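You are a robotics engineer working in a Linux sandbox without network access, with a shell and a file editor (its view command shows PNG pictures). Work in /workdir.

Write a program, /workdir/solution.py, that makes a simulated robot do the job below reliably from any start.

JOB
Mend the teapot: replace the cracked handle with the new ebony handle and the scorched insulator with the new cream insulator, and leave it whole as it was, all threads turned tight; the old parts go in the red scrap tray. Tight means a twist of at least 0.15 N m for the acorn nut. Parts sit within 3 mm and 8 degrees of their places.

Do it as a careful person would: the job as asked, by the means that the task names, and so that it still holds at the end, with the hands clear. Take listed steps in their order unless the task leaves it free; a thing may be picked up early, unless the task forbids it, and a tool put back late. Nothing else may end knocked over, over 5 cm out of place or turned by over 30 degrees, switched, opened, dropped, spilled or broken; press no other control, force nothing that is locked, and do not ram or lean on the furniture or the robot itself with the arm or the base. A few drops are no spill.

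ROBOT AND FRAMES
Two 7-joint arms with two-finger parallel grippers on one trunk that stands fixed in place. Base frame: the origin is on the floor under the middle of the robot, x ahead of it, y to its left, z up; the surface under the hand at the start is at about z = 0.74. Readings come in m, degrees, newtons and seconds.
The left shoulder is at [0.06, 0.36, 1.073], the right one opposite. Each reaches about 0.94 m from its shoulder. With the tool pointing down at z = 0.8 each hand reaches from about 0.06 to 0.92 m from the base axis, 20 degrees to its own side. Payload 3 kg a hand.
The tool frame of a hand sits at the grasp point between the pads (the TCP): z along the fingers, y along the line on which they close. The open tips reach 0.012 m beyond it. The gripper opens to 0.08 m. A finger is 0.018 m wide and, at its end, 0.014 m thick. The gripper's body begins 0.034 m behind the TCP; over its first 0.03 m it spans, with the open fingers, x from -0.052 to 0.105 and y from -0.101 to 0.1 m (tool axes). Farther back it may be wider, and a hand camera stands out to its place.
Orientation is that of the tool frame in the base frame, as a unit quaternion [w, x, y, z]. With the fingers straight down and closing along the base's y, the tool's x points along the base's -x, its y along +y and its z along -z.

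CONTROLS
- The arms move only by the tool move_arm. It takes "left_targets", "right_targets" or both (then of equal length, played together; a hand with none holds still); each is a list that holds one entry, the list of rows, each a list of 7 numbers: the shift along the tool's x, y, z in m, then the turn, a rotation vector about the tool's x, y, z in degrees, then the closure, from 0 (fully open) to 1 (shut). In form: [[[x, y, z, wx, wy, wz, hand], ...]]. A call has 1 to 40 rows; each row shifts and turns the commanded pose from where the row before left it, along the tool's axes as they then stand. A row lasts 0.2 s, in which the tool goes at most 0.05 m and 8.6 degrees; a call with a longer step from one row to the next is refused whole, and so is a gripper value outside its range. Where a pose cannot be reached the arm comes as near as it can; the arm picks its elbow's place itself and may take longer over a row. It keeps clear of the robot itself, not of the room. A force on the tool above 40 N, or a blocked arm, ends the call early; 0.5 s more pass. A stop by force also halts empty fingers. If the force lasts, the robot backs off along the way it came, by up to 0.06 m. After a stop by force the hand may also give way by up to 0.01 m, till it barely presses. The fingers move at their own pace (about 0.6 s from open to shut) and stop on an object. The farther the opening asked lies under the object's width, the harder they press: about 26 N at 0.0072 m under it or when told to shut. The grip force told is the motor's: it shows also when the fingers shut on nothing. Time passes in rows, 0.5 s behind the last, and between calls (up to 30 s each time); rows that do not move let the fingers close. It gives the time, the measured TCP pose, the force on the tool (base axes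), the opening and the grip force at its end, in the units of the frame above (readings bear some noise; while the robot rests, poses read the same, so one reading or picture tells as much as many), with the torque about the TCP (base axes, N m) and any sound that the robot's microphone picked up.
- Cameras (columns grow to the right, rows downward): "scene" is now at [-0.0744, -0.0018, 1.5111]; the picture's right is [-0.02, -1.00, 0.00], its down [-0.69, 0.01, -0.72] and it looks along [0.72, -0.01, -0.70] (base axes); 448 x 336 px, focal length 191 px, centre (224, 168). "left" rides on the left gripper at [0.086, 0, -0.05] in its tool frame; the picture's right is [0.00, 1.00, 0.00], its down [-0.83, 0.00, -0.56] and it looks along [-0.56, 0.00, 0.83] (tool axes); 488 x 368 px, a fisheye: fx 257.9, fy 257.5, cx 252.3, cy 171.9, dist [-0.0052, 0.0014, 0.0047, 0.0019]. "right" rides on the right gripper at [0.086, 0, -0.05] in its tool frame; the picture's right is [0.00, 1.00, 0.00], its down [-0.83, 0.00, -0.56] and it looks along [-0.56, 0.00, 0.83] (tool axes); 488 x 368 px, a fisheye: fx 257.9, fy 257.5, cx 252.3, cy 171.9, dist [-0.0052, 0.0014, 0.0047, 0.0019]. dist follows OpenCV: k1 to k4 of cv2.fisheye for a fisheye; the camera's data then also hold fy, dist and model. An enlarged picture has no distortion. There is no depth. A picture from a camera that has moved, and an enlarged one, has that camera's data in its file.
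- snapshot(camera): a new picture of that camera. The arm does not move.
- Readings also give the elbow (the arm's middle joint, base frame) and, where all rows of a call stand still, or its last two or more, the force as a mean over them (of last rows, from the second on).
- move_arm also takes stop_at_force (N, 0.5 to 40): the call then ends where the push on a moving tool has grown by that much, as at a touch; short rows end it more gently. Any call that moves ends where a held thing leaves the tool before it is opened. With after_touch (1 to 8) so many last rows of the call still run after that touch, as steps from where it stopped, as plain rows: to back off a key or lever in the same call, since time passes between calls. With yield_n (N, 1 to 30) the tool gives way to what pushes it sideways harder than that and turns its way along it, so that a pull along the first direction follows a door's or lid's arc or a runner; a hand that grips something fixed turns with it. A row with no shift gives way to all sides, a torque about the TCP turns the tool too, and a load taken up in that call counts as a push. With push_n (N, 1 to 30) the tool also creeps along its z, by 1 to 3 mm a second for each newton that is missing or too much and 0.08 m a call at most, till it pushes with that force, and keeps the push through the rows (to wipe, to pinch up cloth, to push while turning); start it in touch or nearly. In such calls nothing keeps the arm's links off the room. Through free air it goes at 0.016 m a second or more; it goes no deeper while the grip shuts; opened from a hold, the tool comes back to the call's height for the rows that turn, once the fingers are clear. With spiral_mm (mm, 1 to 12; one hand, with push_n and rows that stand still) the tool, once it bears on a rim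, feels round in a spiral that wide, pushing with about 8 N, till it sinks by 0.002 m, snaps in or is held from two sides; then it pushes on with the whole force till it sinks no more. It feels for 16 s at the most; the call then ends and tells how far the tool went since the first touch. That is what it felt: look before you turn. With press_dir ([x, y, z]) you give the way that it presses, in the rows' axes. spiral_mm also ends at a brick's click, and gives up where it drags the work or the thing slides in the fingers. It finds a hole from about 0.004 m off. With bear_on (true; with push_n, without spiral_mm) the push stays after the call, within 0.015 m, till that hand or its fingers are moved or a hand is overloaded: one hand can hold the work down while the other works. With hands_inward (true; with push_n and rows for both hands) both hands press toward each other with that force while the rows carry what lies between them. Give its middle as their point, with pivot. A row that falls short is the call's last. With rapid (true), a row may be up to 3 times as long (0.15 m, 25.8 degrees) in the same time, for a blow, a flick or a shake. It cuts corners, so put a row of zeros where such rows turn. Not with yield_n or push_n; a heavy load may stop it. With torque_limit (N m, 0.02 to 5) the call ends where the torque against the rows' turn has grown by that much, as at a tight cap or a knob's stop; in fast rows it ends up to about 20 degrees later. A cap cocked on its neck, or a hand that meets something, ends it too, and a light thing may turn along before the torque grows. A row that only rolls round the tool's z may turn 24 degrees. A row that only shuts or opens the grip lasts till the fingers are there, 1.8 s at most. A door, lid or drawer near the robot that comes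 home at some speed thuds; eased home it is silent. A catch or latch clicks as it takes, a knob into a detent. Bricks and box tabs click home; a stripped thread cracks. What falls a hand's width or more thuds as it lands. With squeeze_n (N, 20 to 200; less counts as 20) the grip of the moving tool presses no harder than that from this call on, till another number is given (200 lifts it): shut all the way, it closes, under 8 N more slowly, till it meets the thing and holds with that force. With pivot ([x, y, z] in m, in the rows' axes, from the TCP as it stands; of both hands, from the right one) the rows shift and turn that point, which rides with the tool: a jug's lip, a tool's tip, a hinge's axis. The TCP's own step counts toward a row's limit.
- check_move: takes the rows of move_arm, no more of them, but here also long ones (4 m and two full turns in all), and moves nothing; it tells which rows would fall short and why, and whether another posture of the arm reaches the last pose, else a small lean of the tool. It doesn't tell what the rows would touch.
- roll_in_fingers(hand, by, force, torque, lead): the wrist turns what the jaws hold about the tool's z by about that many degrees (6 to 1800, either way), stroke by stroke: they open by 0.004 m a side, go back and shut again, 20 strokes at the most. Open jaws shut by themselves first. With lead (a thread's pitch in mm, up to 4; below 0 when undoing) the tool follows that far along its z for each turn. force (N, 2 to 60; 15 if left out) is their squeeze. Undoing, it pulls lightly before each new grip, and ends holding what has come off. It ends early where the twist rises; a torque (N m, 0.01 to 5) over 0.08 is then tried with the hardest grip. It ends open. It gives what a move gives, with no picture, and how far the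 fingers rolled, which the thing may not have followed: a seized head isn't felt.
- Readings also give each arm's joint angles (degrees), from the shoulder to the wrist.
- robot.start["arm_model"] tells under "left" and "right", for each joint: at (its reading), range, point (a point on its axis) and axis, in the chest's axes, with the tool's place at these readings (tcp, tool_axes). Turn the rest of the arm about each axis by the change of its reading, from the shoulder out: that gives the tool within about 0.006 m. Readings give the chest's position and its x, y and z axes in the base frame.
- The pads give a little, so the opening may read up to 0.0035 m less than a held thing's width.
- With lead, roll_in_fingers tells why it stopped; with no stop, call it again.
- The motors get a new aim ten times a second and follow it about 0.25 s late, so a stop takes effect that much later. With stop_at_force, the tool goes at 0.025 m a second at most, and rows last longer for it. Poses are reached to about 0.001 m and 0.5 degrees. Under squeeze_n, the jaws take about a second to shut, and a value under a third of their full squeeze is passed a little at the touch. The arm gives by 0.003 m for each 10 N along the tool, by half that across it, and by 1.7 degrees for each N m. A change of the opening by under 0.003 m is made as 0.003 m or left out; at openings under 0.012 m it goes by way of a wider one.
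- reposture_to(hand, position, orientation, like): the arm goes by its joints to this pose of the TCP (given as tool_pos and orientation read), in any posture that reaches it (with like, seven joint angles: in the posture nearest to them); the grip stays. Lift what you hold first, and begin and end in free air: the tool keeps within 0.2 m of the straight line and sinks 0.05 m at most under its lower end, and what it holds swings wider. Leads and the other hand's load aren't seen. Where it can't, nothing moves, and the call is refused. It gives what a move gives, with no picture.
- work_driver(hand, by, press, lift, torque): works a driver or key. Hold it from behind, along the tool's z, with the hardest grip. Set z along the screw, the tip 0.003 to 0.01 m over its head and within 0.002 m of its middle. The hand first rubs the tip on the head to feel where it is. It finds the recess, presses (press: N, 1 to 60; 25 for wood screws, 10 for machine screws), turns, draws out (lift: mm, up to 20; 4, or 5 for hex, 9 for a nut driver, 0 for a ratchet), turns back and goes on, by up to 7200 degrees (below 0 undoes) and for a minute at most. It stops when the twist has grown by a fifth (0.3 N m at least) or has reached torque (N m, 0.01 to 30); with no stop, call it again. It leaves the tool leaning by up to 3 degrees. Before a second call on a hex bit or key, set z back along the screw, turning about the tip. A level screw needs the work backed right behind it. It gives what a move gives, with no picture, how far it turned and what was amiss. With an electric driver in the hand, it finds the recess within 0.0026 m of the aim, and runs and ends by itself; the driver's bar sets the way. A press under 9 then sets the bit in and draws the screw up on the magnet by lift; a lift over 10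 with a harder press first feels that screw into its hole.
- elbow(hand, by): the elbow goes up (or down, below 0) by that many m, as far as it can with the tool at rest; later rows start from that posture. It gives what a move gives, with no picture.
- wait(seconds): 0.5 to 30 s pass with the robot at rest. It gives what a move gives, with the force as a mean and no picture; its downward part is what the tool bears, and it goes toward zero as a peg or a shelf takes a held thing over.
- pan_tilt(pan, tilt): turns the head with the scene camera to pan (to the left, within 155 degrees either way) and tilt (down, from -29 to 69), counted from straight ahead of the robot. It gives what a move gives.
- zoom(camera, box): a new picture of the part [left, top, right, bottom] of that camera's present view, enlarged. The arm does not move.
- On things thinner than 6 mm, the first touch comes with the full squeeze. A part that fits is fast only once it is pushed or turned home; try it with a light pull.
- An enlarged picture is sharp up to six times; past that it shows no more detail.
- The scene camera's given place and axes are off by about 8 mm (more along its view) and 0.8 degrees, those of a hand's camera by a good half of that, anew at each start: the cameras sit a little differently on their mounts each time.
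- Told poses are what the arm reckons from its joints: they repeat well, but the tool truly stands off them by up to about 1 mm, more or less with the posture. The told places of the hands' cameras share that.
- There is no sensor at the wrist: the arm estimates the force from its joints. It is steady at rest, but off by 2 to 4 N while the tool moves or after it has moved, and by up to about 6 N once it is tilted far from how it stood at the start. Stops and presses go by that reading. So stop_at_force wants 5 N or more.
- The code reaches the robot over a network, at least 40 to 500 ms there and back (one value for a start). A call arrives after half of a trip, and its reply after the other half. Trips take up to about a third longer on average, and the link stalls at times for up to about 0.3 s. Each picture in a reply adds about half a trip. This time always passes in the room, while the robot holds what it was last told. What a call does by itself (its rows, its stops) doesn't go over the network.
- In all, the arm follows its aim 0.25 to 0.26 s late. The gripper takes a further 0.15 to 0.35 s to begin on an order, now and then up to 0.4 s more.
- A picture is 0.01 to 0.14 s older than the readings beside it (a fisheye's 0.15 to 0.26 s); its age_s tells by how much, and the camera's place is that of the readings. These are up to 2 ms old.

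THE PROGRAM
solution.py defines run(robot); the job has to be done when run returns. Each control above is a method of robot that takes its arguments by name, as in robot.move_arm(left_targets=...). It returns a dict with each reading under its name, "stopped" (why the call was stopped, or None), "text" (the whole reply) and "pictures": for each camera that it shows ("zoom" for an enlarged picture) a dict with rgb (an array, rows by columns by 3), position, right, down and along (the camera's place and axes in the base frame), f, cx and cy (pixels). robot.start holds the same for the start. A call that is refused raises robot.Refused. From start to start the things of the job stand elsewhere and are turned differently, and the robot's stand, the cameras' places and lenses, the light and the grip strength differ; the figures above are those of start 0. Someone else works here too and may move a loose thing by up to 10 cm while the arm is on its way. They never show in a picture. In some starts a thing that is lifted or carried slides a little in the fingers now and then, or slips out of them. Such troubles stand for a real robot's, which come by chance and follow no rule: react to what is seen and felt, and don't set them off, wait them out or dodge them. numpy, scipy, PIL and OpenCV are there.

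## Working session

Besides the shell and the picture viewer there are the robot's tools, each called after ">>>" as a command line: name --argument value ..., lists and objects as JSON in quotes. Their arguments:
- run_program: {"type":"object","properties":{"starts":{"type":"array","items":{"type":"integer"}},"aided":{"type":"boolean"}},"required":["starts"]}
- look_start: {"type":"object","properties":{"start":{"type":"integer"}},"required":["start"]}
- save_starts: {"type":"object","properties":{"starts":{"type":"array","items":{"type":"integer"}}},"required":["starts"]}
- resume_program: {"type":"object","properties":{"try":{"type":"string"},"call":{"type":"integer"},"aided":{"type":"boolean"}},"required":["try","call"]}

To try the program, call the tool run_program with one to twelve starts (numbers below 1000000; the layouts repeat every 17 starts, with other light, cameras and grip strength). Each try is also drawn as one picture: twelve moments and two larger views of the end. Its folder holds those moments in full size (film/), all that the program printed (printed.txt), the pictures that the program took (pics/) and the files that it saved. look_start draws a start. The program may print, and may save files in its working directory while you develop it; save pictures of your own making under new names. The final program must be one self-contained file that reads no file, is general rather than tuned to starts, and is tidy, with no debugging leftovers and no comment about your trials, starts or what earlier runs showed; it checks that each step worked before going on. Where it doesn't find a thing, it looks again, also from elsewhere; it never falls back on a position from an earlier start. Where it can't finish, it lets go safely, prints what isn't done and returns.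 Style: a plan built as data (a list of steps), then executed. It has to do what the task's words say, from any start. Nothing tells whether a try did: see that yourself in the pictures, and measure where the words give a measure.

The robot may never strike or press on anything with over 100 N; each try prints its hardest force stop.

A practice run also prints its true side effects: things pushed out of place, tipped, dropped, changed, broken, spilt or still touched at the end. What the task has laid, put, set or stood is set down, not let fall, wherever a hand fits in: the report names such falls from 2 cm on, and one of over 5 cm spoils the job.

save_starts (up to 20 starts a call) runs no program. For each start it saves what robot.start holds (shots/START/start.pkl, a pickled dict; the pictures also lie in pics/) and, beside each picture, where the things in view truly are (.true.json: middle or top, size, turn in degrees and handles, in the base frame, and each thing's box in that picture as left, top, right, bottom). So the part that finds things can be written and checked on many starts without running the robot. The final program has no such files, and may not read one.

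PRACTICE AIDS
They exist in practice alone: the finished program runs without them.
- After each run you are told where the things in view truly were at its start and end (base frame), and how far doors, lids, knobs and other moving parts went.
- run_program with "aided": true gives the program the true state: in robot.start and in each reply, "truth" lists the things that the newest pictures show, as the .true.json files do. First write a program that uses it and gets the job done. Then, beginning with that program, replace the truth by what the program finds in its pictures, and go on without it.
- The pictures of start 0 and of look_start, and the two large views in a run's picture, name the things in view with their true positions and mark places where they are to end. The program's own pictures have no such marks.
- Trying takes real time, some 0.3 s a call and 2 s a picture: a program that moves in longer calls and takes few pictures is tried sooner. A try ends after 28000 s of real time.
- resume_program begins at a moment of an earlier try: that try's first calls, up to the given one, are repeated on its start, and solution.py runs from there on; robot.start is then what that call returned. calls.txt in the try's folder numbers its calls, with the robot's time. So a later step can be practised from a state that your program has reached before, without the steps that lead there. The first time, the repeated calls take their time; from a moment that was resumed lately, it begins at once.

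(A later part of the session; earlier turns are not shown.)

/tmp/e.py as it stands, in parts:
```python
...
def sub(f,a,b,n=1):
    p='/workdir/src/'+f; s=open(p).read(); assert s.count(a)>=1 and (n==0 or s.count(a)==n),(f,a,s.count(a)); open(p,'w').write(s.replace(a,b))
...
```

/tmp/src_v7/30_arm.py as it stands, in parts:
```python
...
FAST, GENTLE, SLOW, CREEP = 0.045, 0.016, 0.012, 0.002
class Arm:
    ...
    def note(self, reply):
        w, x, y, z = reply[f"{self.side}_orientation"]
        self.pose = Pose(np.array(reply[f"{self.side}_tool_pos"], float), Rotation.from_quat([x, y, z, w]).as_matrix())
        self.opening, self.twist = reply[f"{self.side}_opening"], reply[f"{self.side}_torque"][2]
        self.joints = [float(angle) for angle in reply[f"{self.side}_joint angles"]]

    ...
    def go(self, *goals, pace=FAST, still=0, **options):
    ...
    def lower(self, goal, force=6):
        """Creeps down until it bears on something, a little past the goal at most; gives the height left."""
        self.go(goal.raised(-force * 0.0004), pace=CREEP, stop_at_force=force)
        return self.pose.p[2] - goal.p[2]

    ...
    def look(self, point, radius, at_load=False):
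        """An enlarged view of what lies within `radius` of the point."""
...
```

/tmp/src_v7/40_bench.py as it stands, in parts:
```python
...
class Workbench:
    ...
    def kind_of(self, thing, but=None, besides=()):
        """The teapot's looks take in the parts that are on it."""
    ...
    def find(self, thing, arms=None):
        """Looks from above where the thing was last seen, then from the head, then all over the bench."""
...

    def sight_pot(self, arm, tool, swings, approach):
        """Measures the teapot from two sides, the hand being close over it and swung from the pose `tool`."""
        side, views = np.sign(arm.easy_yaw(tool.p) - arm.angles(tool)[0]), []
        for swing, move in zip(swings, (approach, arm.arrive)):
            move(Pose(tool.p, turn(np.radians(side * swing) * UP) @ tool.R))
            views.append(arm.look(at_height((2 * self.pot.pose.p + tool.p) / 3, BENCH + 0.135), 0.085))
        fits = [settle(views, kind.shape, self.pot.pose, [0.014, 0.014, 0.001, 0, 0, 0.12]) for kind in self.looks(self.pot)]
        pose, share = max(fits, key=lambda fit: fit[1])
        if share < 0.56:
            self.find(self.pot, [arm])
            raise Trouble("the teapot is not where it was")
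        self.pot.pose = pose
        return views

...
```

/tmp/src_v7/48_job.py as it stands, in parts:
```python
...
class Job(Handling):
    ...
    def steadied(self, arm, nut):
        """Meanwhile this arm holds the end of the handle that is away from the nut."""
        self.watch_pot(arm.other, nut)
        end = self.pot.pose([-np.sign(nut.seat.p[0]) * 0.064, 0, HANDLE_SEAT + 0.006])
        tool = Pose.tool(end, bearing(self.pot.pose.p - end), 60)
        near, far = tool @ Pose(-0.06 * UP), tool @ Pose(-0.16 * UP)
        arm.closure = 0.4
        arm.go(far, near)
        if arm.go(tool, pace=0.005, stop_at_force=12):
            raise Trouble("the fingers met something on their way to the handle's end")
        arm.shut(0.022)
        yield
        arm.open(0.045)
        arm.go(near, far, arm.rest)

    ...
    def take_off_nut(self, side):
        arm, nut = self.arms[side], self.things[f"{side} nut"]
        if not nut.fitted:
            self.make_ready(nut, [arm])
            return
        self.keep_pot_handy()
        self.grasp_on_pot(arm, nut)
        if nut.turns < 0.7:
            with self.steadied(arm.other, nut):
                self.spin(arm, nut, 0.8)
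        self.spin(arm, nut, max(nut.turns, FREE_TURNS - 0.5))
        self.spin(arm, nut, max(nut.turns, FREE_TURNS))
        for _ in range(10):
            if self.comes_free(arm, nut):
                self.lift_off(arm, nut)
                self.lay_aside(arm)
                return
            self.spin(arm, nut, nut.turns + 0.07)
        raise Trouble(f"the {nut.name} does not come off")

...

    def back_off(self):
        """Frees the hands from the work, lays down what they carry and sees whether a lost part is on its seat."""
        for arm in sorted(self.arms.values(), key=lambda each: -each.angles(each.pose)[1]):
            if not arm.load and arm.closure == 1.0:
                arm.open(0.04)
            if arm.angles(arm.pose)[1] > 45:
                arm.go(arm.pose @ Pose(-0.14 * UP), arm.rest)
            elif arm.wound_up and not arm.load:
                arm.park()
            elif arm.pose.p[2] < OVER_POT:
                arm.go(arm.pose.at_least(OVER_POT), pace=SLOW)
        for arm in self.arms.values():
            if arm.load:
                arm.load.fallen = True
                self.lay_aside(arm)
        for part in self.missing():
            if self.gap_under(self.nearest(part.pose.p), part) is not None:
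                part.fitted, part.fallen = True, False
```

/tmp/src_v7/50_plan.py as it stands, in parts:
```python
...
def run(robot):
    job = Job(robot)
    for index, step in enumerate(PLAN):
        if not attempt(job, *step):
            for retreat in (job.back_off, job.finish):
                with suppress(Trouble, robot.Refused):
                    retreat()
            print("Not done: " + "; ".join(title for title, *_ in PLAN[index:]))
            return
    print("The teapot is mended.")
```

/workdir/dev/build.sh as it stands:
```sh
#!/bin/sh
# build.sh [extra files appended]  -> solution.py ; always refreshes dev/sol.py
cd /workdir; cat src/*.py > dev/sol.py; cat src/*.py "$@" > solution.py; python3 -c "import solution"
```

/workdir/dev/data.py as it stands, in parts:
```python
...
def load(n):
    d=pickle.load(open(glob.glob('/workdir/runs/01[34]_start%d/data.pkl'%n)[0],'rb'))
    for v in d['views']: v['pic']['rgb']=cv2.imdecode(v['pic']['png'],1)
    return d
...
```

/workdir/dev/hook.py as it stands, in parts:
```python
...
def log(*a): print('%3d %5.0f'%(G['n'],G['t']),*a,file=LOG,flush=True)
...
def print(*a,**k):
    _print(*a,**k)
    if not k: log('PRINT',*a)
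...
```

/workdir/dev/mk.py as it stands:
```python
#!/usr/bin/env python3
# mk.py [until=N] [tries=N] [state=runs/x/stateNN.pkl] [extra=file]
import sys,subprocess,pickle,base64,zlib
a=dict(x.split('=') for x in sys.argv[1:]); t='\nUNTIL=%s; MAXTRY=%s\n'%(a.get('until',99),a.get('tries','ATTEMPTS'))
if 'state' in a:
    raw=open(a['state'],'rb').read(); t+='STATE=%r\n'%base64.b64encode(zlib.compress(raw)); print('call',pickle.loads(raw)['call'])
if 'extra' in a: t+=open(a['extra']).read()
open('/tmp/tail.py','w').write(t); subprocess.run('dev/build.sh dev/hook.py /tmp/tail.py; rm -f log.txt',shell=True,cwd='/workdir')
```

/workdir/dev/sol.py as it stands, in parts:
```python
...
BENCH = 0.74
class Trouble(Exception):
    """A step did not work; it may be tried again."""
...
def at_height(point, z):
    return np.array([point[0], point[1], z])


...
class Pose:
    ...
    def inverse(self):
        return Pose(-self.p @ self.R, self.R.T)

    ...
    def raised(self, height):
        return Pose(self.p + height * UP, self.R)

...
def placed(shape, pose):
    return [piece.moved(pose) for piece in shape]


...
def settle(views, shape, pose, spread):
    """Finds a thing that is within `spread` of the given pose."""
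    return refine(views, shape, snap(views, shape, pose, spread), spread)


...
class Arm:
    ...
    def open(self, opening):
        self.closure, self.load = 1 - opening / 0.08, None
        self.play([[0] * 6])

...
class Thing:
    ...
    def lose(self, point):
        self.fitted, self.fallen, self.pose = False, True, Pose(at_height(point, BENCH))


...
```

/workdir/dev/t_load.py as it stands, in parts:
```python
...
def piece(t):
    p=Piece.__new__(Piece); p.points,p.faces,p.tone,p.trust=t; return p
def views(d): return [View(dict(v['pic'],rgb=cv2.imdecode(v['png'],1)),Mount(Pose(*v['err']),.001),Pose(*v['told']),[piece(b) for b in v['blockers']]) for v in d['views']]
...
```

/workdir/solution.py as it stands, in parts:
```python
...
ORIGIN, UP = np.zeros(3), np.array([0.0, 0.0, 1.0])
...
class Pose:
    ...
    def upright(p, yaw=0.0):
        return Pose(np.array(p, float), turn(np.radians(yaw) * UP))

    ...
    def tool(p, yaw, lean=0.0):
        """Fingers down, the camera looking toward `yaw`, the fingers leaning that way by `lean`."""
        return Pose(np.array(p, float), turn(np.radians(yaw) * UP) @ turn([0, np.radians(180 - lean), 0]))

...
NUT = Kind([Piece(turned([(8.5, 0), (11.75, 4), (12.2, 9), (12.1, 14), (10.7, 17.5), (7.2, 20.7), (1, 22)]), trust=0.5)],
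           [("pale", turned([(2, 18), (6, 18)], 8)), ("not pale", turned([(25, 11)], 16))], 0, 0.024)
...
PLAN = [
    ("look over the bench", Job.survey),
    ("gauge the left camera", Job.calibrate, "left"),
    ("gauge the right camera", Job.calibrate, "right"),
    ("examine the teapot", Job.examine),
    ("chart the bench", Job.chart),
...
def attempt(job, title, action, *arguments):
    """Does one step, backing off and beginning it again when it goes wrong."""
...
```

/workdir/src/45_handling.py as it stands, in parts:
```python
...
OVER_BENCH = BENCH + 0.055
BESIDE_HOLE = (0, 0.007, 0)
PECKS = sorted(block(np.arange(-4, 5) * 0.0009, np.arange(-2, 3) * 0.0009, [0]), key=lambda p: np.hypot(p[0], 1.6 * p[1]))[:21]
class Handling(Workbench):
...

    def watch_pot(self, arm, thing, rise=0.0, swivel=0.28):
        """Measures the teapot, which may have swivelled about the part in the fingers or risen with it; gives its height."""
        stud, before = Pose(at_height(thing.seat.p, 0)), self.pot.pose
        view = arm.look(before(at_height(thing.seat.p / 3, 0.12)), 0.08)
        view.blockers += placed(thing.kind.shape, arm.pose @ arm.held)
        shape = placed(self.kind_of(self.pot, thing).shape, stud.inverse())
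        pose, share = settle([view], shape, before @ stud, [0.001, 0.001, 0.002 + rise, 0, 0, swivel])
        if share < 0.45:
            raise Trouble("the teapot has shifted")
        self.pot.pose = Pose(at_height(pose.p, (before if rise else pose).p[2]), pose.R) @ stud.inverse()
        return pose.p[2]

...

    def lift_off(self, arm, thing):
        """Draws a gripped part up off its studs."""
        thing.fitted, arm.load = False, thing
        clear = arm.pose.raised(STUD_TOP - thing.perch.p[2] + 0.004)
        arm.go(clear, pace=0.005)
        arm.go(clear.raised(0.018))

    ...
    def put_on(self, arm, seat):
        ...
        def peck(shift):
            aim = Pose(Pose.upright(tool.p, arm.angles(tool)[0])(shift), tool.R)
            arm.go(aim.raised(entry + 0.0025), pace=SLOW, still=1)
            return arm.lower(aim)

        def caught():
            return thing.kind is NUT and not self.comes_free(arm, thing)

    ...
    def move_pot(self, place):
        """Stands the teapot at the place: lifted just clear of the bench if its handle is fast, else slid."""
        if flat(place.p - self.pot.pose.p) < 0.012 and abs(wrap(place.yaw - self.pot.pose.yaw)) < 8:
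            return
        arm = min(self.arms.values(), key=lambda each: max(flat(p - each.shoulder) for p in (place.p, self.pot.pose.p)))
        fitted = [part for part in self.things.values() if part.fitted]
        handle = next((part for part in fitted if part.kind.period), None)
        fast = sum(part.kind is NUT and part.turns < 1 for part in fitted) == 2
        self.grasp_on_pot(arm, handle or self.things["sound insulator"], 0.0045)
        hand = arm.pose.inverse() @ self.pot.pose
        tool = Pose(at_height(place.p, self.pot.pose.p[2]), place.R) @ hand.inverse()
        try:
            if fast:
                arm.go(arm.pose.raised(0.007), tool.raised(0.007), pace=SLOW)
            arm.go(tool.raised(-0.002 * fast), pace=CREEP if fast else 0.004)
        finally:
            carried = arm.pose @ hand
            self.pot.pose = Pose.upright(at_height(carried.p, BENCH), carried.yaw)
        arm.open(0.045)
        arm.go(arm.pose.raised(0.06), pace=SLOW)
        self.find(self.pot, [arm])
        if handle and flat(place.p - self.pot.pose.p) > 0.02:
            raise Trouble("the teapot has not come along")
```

```bash
cd /workdir && dev/build.sh; head -60 runs/041_start121/log.txt | grep -v "   T " | cut -c1-125 | head -34; cat > dev/t_hang.py <<'EOF'
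from t_load import *
import sys
for run in sys.argv[1:]:
  last=None
  for f in sorted(glob.glob(f'/workdir/runs/{run}/fit*.pkl')):
    d=pickle.load(open(f,'rb'))
    if d['who']!='watch_pot': continue
    V=views(d); S=[piece(t) for t in d['shape']]; P=Pose(*d['prior'])
    tl=[t['tilt'] for t in d['views'][0]['truth'] if 'handle' in t['name'] and t['centre'][2]>.85]
    Q,q=settle(V,S,P,[.001,.001,.008,0,.07,.03])
    print(f[-7:-4],tl,'old %.1f q%.2f'%((d['pose'][0][2]-P.p[2])*1e3,d['q']),'| new %.1f tilt %.1f q%.2f'%((Q.p[2]-P.p[2])*1e3,np.degrees(np.arcsin(Q.R[2,0])),q))
EOF
cd dev && python t_hang.py 041_start121 | head -16
```

```text
  2   613   L experiment/go [627.6 138.9 915.7] y1 o23.3 F [-1.1 -1.9 -3.1] Tz 0.04 q38,22,-18,113,9,45,15 e1.33
  3   613 FIT watch_pot [1] [627.2 139.3 740.9] yaw 90.2 q0.80
  4   615   L experiment/go [628.6 139.  918.2] y1 o23.3 F [-1.  -0.7 -7.2] Tz -0.04 q39,22,-18,113,8,46,16 e1.33
  5   615 FIT watch_pot [2] [629.4 140.6 741.5] yaw 89.0 q0.71
  6   615 PRINT lift 0.004 rise 0.6 z918.2 [('ebony', [0.629, 0.096, 0.888], 1), ('acorn', [0.628, 0.139, 0.914], 1)]
  7   617   L experiment/go [628.1 138.7 916.6] y1 o23.3 F [ 0.3 -0.2 -3.8] Tz 0.02 q38,22,-18,113,10,45,15 e1.34
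  8   618   L experiment/go [628.2 139.4 916.4] y1 o23.3 F [ 0.4  0.3 -2.2] Tz 0.02 q38,22,-18,113,10,45,15 e1.34
  9   618 FIT watch_pot [3] [627.8 139.8 741. ] yaw 89.9 q0.79
 10   620   L experiment/go [627.5 138.3 920.1] y1 o23.3 F [ 0.2 -0.6 -7.2] Tz -0.03 q39,22,-18,113,8,46,16 e1.34
 11   620 FIT watch_pot [4] [629.4 140.7 741.6] yaw 88.2 q0.67
 12   620 PRINT lift 0.007 rise 0.5 z920.1 [('ebony', [0.627, 0.096, 0.889], 2), ('acorn', [0.627, 0.139, 0.916], 2)]
 13   622   L experiment/go [628.2 138.9 918.3] y1 o23.3 F [ 0.5  0.2 -1.4] Tz -0.02 q38,22,-18,113,10,45,15 e1.34
 14   623   L experiment/go [628.3 139.9 917.8] y1 o23.3 F [0.8 2.1 3.8] Tz -0.08 q38,22,-18,113,9,45,15 e1.34
 15   623 FIT watch_pot [5] [628.7 141.  741.2] yaw 89.0 q0.73
 16   625   L experiment/go [627.  137.9 920.9] y1 o23.3 F [ 0.  -0.7 -6.9] Tz -0.11 q39,22,-18,112,8,46,16 e1.34
 17   625 FIT watch_pot [6] [629.4 140.6 741.6] yaw 88.4 q0.65
 18   625 PRINT lift 0.01 rise 0.4 z920.9 [('ebony', [0.627, 0.096, 0.889], 3), ('acorn', [0.627, 0.138, 0.916], 3)]
 19   627   L experiment/go [628.5 139.2 918.1] y1 o23.3 F [-0.4  0.9  0.8] Tz -0.05 q37,22,-17,113,10,45,15 e1.34
 20   628   L comes_free/go [628.4 141.2 917.4] y1 o23.3 F [ 0.4 -0.9 -1.1] Tz 0.02 q38,22,-18,113,9,45,15 e1.34
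 21   628 FIT watch_pot [7] [628.2 141.7 740.9] yaw 89.7 q0.78
 22   630   L comes_free/go [628.5 142.1 923.5] y1 o23.1 F [-0.2 -0.9 -6.5] Tz -0.11 q38,21,-18,113,8,46,16 e1.34
 23   630 FIT watch_pot [8] [631.1 143.2 743.6] yaw 87.8 q0.53
 24   632   L comes_free/go [628.9 141.  919.9] y1 o23.1 F [-0.6  0.8 -1. ] Tz -0.04 q38,22,-17,113,9,46,15 e1.34
 24   632 COMES_FREE False
 25   633   L free/roll [628.2 140.3 919.5] y11 o23.1 F [-0.8 -0.2 -1.5] Tz -0.02 q39,22,-19,113,10,46,24 e1.34
 26   634   L comes_free/go [628.3 141.7 920.2] y11 o23.1 F [0.3 0.2 1.1] Tz -0.04 q39,22,-19,113,10,46,24 e1.34
 27   634 FIT watch_pot [9] [629.5 141.9 740.2] yaw 91.3 q0.80
 28   636   L comes_free/go [628.  141.7 926.1] y11 o23.1 F [ 0.7 -0.1 -0.3] Tz -0.09 q39,21,-19,113,9,46,25 e1.34
 29   636 FIT watch_pot [10] [629.4 142.1 740.4] yaw 91.4 q0.79
 29   636 COMES_FREE True
 30   636 PRINT freed after 1 z926.1 [('ebony', [0.631, 0.099, 0.887], 0), ('acorn', [0.627, 0.142, 0.921], 2)]
 31   638   L experiment/go [628.  142.  925.7] y0 o23.1 F [ 0.7 -0.3  1.2] Tz 0.04 q37,21,-17,113,9,46,15 e1.34
 33   640   L experiment/go [629.7 151.5 920.6] y-0 o23.1 F [ 0.7 -0.3  0.9] Tz 0.04 q36,21,-17,113,9,45,13 e1.34
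 34   641   L lower/go [630.  151.8 920.5] y-0 o23.1 F [ 0.6 -0.5  1.5] Tz -0.01 q36,21,-17,114,9,45,13 e1.34 STOP stopped in
001 [0] old 0.9 q0.80 | new 0.3 tilt -0.4 q0.77
002 [1] old 0.6 q0.71 | new 1.3 tilt 0.5 q0.72
003 [0] old 0.1 q0.79 | new -0.0 tilt -0.2 q0.78
004 [2] old 0.5 q0.67 | new 1.2 tilt 0.5 q0.68
005 [1] old 0.2 q0.73 | new 0.8 tilt 0.4 q0.77
006 [3] old 0.4 q0.65 | new 1.4 tilt 0.7 q0.69
007 [0] old -0.3 q0.78 | new -0.4 tilt -0.2 q0.78
008 [3] old 2.7 q0.53 | new 2.6 tilt -0.2 q0.62
009 [0] old -0.6 q0.80 | new -3.1 tilt -1.3 q0.53
010 [0] old 0.2 q0.79 | new -0.1 tilt -0.3 q0.78
011 [0] old 1.1 q0.80 | new 0.6 tilt -0.4 q0.81
012 [0] old -0.2 q0.81 | new -1.0 tilt -0.6 q0.84
013 [0] old 0.7 q0.79 | new 0.3 tilt -0.3 q0.81
014 [0] old 0.1 q0.81 | new -0.5 tilt -0.5 q0.84
015 [0] old 0.7 q0.80 | new 0.3 tilt -0.3 q0.81
016 [0] old -0.1 q0.78 | new -0.4 tilt -0.5 q0.83
```

```bash
cd /workdir && cat > /tmp/f.py <<'EOF'
import glob,re,numpy as np
A=[];B=[]
def fz(l): return float(re.search(r'F \[([^\]]*)\]',l).group(1).split()[2])
for f in sorted(glob.glob('runs/0[23]*/log.txt')):
    L=open(f).read().split('\n'); base=last=None; hov=None
    for i,l in enumerate(L):
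        if ' F [' in l:
            if 'grasp/go' in l and 'grasp/go' not in L[i-1]: base=fz(l)
            if 'comes_free/go' in l: last=fz(l)
            if 'peck/go' in l: B.append(fz(l))
        if 'COMES_FREE' in l and base is not None: A.append((last,last-base,'True' in l,f[5:-8]))
a=np.array([x[:2] for x in A]); print(len(a)); 
for c in (a[:,0],a[:,1],np.array(B)): print(np.percentile(c,[0,1,5,50,95,99,100]).round(1))
print([x for x in A if x[0]<-2.5 or not x[2]][:14])
M=[]
for f in sorted(glob.glob('runs/0[23]*/log.txt')):
    L=open(f).read().split('\n')
    M+=[fz(l) for i,l in enumerate(L) if 'move_pot/go' in l and 'shut' in L[i-1] and 'move_pot/go' in L[i+1]]
print(np.percentile(M,[0,5,50,95,100]),len(M))
EOF
python /tmp/f.py
```

```text
118
[-3.2 -2.7 -2.2 -0.6  1.2  1.6  2. ]
[-5.1 -4.1 -3.2 -0.9  0.8  1.2  1.7]
[-2.6 -2.3 -1.9 -0.3  1.9  2.1  2.5]
[(-2.0, -3.3, False, '023_start12'), (0.6, -0.9, False, '023_start12'), (2.0, 0.10000000000000009, False, '023_start12'), (-0.6, -1.2, False, '023_start19'), (1.2, 1.7, False, '023_start19'), (-0.9, -1.0, False, '023_start19'), (0.7, 0.8999999999999999, False, '023_start19'), (-0.2, -1.0, False, '023_start19'), (0.0, -0.1, False, '023_start19'), (0.6, -1.1, False, '023_start19'), (-0.1, 0.4, False, '023_start21'), (-1.8, -1.0, False, '023_start21'), (-1.8, -2.2, False, '023_start21'), (-0.8, -1.5, False, '023_start21')]
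[-10.2    -9.475  -8.3     0.4     5.4  ] 46
```

```bash
cd /workdir && PYTHONPATH=dev python - <<'EOF'
from e import *
import re
s=open('src/45_handling.py').read()
a=s.index('    def watch_pot('); b=s.index('    def lift_off(')
s=s[:a]+'''    def watch_pot(self, arm, thing):
        """Measures the teapot, which may have swivelled about the part in the fingers; tells whether it is still there."""
        stud = Pose(at_height(thing.seat.p, 0))
        view = arm.look(self.pot.pose(at_height(thing.seat.p / 3, 0.12)), 0.08)
        view.blockers += placed(thing.kind.shape, arm.pose @ arm.held)
        shape = placed(self.kind_of(self.pot, thing).shape, stud.inverse())
        pose, share = settle([view], shape, self.pot.pose @ stud, [0.001, 0.001, 0.002, 0, 0, 0.28])
        if share > 0.45:
            self.pot.pose = pose @ stud.inverse()
        return share > 0.45

    @staticmethod
    def comes_free(arm):
        """Lifts a gripped part a little and feels whether the teapot's weight hangs on it; if so, lets it down again."""
        start = arm.pose
        for lift in (0.007, 0.011):
            arm.go(start.raised(lift), pace=CREEP, still=1)
            if arm.weight < POT_WEIGHT / 2:
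                return True
        arm.go(start, pace=CREEP)
        return False

'''+s[b:]
open('src/45_handling.py','w').write(s)
sub('45_handling.py','BESIDE_HOLE = (0, 0.007, 0)','POT_WEIGHT = 8.0\nBESIDE_HOLE = (0, 0.006, 0)')
sub('45_handling.py','not self.comes_free(arm, thing)','not self.comes_free(arm)')
sub('45_handling.py','''            return arm.lower(aim)
''','''            left = arm.lower(aim)
            if left < -0.001 and not self.watch_pot(arm, thing):
                self.miss_pot(arm)
            return left
''')
sub('40_bench.py','''            self.find(self.pot, [arm])
            raise Trouble("the teapot is not where it was")
''','''            self.miss_pot(arm)
''')
sub('40_bench.py','''    def sight_pot(''','''    def miss_pot(self, arm):
        """Finds the teapot anew and has the step begun again."""
        self.find(self.pot, [arm])
        raise Trouble("the teapot is not where it was")

    def sight_pot(''')
sub('30_arm.py','''        self.joints = [''','''        self.weight = -reply[f"{self.side}_ft_force"][2]
        self.joints = [''')
sub('48_job.py','''        self.watch_pot(arm.other, nut)
''','''        if not self.watch_pot(arm.other, nut):
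            raise Trouble("the teapot has shifted")
''')
sub('48_job.py','''        for _ in range(10):
            if self.comes_free(arm, nut):''','''        self.watch_pot(arm, nut)
        for _ in range(10):
            if self.comes_free(arm):''')
sub('48_job.py','not self.comes_free(arm, thing)','not self.comes_free(arm)')
sub('48_job.py','''    def back_off(self):''','''    def let_go(self):
        """Lowers what a hand still holds till it bears on something, and opens the fingers."""
        for arm in self.arms.values():
            if arm.load:
                arm.lower(Pose(at_height(arm.pose.p, BENCH), arm.pose.R))
                arm.open(0.04)

    def back_off(self):''')
sub('50_plan.py','(job.back_off, job.finish)','(job.back_off, job.let_go, job.finish)')
EOF
dev/build.sh; grep -n "comes_free\|watch_pot" src/*.py dev/hook.py dev/dry.py | cut -c1-150; grep -h "peck/lower\|lower/go" runs/036*/log.txt | grep -v "STOP" | awk '{print}' | cut -c1-80 | head -12
```

```text
src/45_handling.py:112:    def watch_pot(self, arm, thing):
src/45_handling.py:124:    def comes_free(arm):
src/45_handling.py:171:            if left < -0.001 and not self.watch_pot(arm, thing):
src/45_handling.py:176:            return thing.kind is NUT and not self.comes_free(arm)
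src/48_job.py:29:        if not self.watch_pot(arm.other, nut):
src/48_job.py:134:        self.watch_pot(arm, nut)
src/48_job.py:136:            if self.comes_free(arm):
src/48_job.py:154:            if not self.comes_free(arm):
dev/hook.py:58:told('gap_under',lambda r:r and round(r*1e3,1)); told('comes_free',str); told('work_place',pp)
dev/dry.py:18:            if obs is not None and not any(k in who for k in('grasp','spin','comes_free','lift_off','lower','peck','steadied','move_pot'
212   414   R lower/go [ 817.1 -241.2  758.5] y87 o21.4 F [1.  0.5 2.6] Tz 0.18 
299   589   L lower/go [656.5  -7.3 881.7] y4 o20.6 F [ 0.5 -0.9  5.1] Tz 0.06 q
325   638   L lower/go [660.6 -50.1 893.2] y-86 o21.4 F [ 0.6 -2.   3.2] Tz -0.0
262   501   R lower/go [ 623.5 -219.9  758.7] y-3 o20.6 F [-0.9 -0.9  4.9] Tz -0
321   610   L lower/go [614.4  55.6 893. ] y-90 o21.3 F [0.  1.7 4.6] Tz 0.04 q3
118   233   L lower/go [680.4 209.4 753.8] y-14 o23.8 F [0.5 1.5 3.5] Tz 0.23 q-
186   369   R lower/go [ 580.8 -170.1  753.8] y-10 o24.2 F [2.1 2.7 2.1] Tz 0.01
212   410   R lower/go [ 714.8 -241.1  758.4] y87 o21.5 F [-0.7 -0.6  3. ] Tz 0.
265   502   L lower/go [597.2  69.3 882.5] y6 o20.7 F [0.6 2.2 3.8] Tz 0.29 q-3,
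291   551   L lower/go [602.8  25.3 893.7] y-84 o21.5 F [0.  2.4 4.4] Tz 0.25 q-
281   504   R lower/go [515.   27.4 881.9] y2 o20.3 F [-0.3  0.7  2.5] Tz 0.19 q
267   483   L lower/go [577.3 156.  881.8] y12 o20.4 F [0.2 1.6 4.7] Tz 0.07 q-1
```

```bash
cd /workdir && sed -i "s/ told('comes_free',str);//" dev/hook.py && python dev/dry.py 1 2 4 2>&1 | cut -c1-200 && cat > dev/x_catch.py <<'EOF'

def experiment(job):
    T=job.things; arm=job.arms['left']; nut=T['left nut']
    for n in('cracked handle','scorched insulator','left nut','right nut'): T[n].fitted=False
    for n in('ebony handle','new insulator'): T[n].fitted=True
    job.pot.pose=Pose.upright((.628,.092,.74),90); nut.turns=6
    T['right nut'].pose=Pose.upright((.679,-.068,.74)); T['cracked handle'].pose=Pose.upright((.766,-.242,.744),87); T['scorched insulator'].pose=Pose.upright((.724,-.27,.744))
    arm.load,arm.closure,arm.held=nut,1.0,Pose.tool(NUT.grip_height*UP,0).inverse()
    def first(arm,seat):
        print('free?',job.comes_free(arm)); nut.fitted,arm.load=True,None; del job.put_on
    job.put_on=first
    for step in PLAN[15:]: log('=====',step[0]); print(step[0],attempt(job,*step))
EOF
python dev/mk.py state=runs/038_start121/state08.pkl extra=dev/x_catch.py
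```

```text
1 home 724,-81/85 W660,-52/90(2s) F680,149 F560,-230 Gl3 Gl4 Gl4 Gr3 back 0 t808
     {(13, 'travel/cross_to', 'clear'): (2, [660.0, -8.0, 930.0])}
2 home 705,69/79 W624,91/90 F640,289 F680,-70 Gr14 Gl5 Gl4 Gr4 back 0 t817
     {(13, 'travel/cross_to', 'clear'): (2, [624.0, 136.0, 930.0])}
4 home 711,-11/37 W660,-52/90 F720,189 F660,-270 Gl60! F780,449 Gl4 Gl5 Gl3 Gr3 back 0 t856
     {(13, 'travel/cross_to', 'clear'): (2, [660.0, -8.0, 930.0])}
call 0
```

>>> resume_program --try "038_start121" --call 320 --aided true

```text
start 121: the program ran to its end; ended at 971 s after 189 calls; force stops 0; side effects: none; picture: runs/042_start121/film.png
truly, at the start (base frame, m): silver teapot middle [0.71, 0.094, 0.822], turned -101.0 degrees; cream insulator middle [0.79, -0.059, 0.745], turned -45.0 degrees; cream insulator middle [0.696, 0.026, 0.873], turned -101.0 degrees; ebony handle middle [0.726, 0.339, 0.748], turned 100.0 degrees; acorn nut middle [0.714, 0.112, 0.906], turned -101.0 degrees; acorn nut middle [0.696, 0.026, 0.906], turned -101.0 degrees; cracked handle middle [0.705, 0.069, 0.887], turned -101.0 degrees; scorched insulator middle [0.714, 0.112, 0.873], turned -101.0 degrees; pot scrap top [0.75, -0.24, 0.744], turned -93.0 degrees
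truly, at the end (base frame, m): silver teapot middle [0.71, 0.095, 0.822], turned -102.0 degrees; cream insulator middle [0.714, 0.113, 0.873], turned -79.0 degrees; cream insulator middle [0.696, 0.028, 0.873], turned -102.0 degrees; ebony handle middle [0.704, 0.071, 0.887], turned 78.0 degrees; acorn nut middle [0.714, 0.113, 0.906], turned -148.0 degrees; acorn nut middle [0.696, 0.027, 0.906], turned -133.0 degrees; cracked handle middle [0.766, -0.242, 0.752], turned -93.0 degrees; scorched insulator middle [0.724, -0.27, 0.749], turned -93.0 degrees; pot scrap top [0.75, -0.24, 0.744], turned -93.0 degrees; drip pan middle [0.585, 0.62, 0.745], turned -90.0 degrees; drip pan middle [0.585, 0.71, 0.745], turned -90.0 degrees; candle cup middle [0.675, 0.63, 0.758], turned -90.0 degrees
free? False
The left nut holds against 0.22 N m.
turn the left nut on tight True
The right nut holds against 0.41 N m.
turn the right nut on tight True
stand the teapot back in its place True
see that the old parts still lie in the tray True
clear the hands True
```

```bash
cd /workdir && cat > dev/x_rim.py <<'EOF'

def experiment(job):
    T=job.things
    for n in('cracked handle','scorched insulator','right nut'): T[n].fitted=False
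    for n in('ebony handle','new insulator'): T[n].fitted=True
    job.pot.pose=Pose.upright((.66,-.052,.74),90); T['right nut'].lose((.66,-.22,.74)); T['right nut'].turns=6
    T['cracked handle'].pose=Pose.upright((.816,-.24,.744),87); T['scorched insulator'].pose=Pose.upright((.774,-.27,.744))
    for a in job.arms.values(): a.closure=.5
    for step in PLAN[16:]:
        log('=====',step[0]); ok=attempt(job,*step); print(step[0],ok)
        if not ok: break
EOF
python dev/mk.py state=runs/038_start123/state08.pkl extra=dev/x_rim.py tries=4
```

```text
call 0
```

>>> resume_program --try "038_start123" --call 426 --aided true

```text
start 123: the program ran to its end; ended at 1113 s after 186 calls; force stops 0; side effects: none; picture: runs/043_start123/film.png
truly, at the start (base frame, m): silver teapot middle [0.731, 0.005, 0.822], turned -143.0 degrees; cream insulator middle [0.883, 0.093, 0.745], turned 171.0 degrees; cream insulator middle [0.676, -0.037, 0.873], turned -143.0 degrees; ebony handle middle [0.727, 0.354, 0.748], turned 108.0 degrees; acorn nut middle [0.746, 0.016, 0.906], turned -143.0 degrees; acorn nut middle [0.676, -0.037, 0.906], turned -143.0 degrees; cracked handle middle [0.711, -0.011, 0.887], turned -143.0 degrees; scorched insulator middle [0.746, 0.016, 0.873], turned -143.0 degrees; pot scrap top [0.8, -0.24, 0.744], turned -93.0 degrees
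truly, at the end (base frame, m): silver teapot middle [0.729, 0.006, 0.822], turned -143.0 degrees; cream insulator middle [0.744, 0.017, 0.873], turned -4.0 degrees; cream insulator middle [0.673, -0.035, 0.873], turned -144.0 degrees; ebony handle middle [0.71, -0.009, 0.887], turned 37.0 degrees; acorn nut middle [0.744, 0.018, 0.906], turned 159.0 degrees; acorn nut middle [0.674, -0.036, 0.906], turned -69.0 degrees; cracked handle middle [0.818, -0.242, 0.752], turned -93.0 degrees; scorched insulator middle [0.773, -0.27, 0.749], turned -71.0 degrees; pot scrap top [0.801, -0.24, 0.744], turned -92.0 degrees; drip pan middle [0.635, 0.62, 0.745], turned -90.0 degrees
The right nut holds against 0.34 N m.
turn the right nut on tight True
stand the teapot back in its place True
see that the old parts still lie in the tray True
clear the hands True
```

```bash
cd /workdir && dev/build.sh && cp solution.py /tmp/solution_v8.py && rm -rf /tmp/src_v8 && cp -r src /tmp/src_v8; python -m pyflakes solution.py 2>&1 | head; grep -c "" solution.py; grep -n "dev hook\|pickle\|truth" solution.py | head -3
```

```text
python3.13: No module named pyflakes
1525
```

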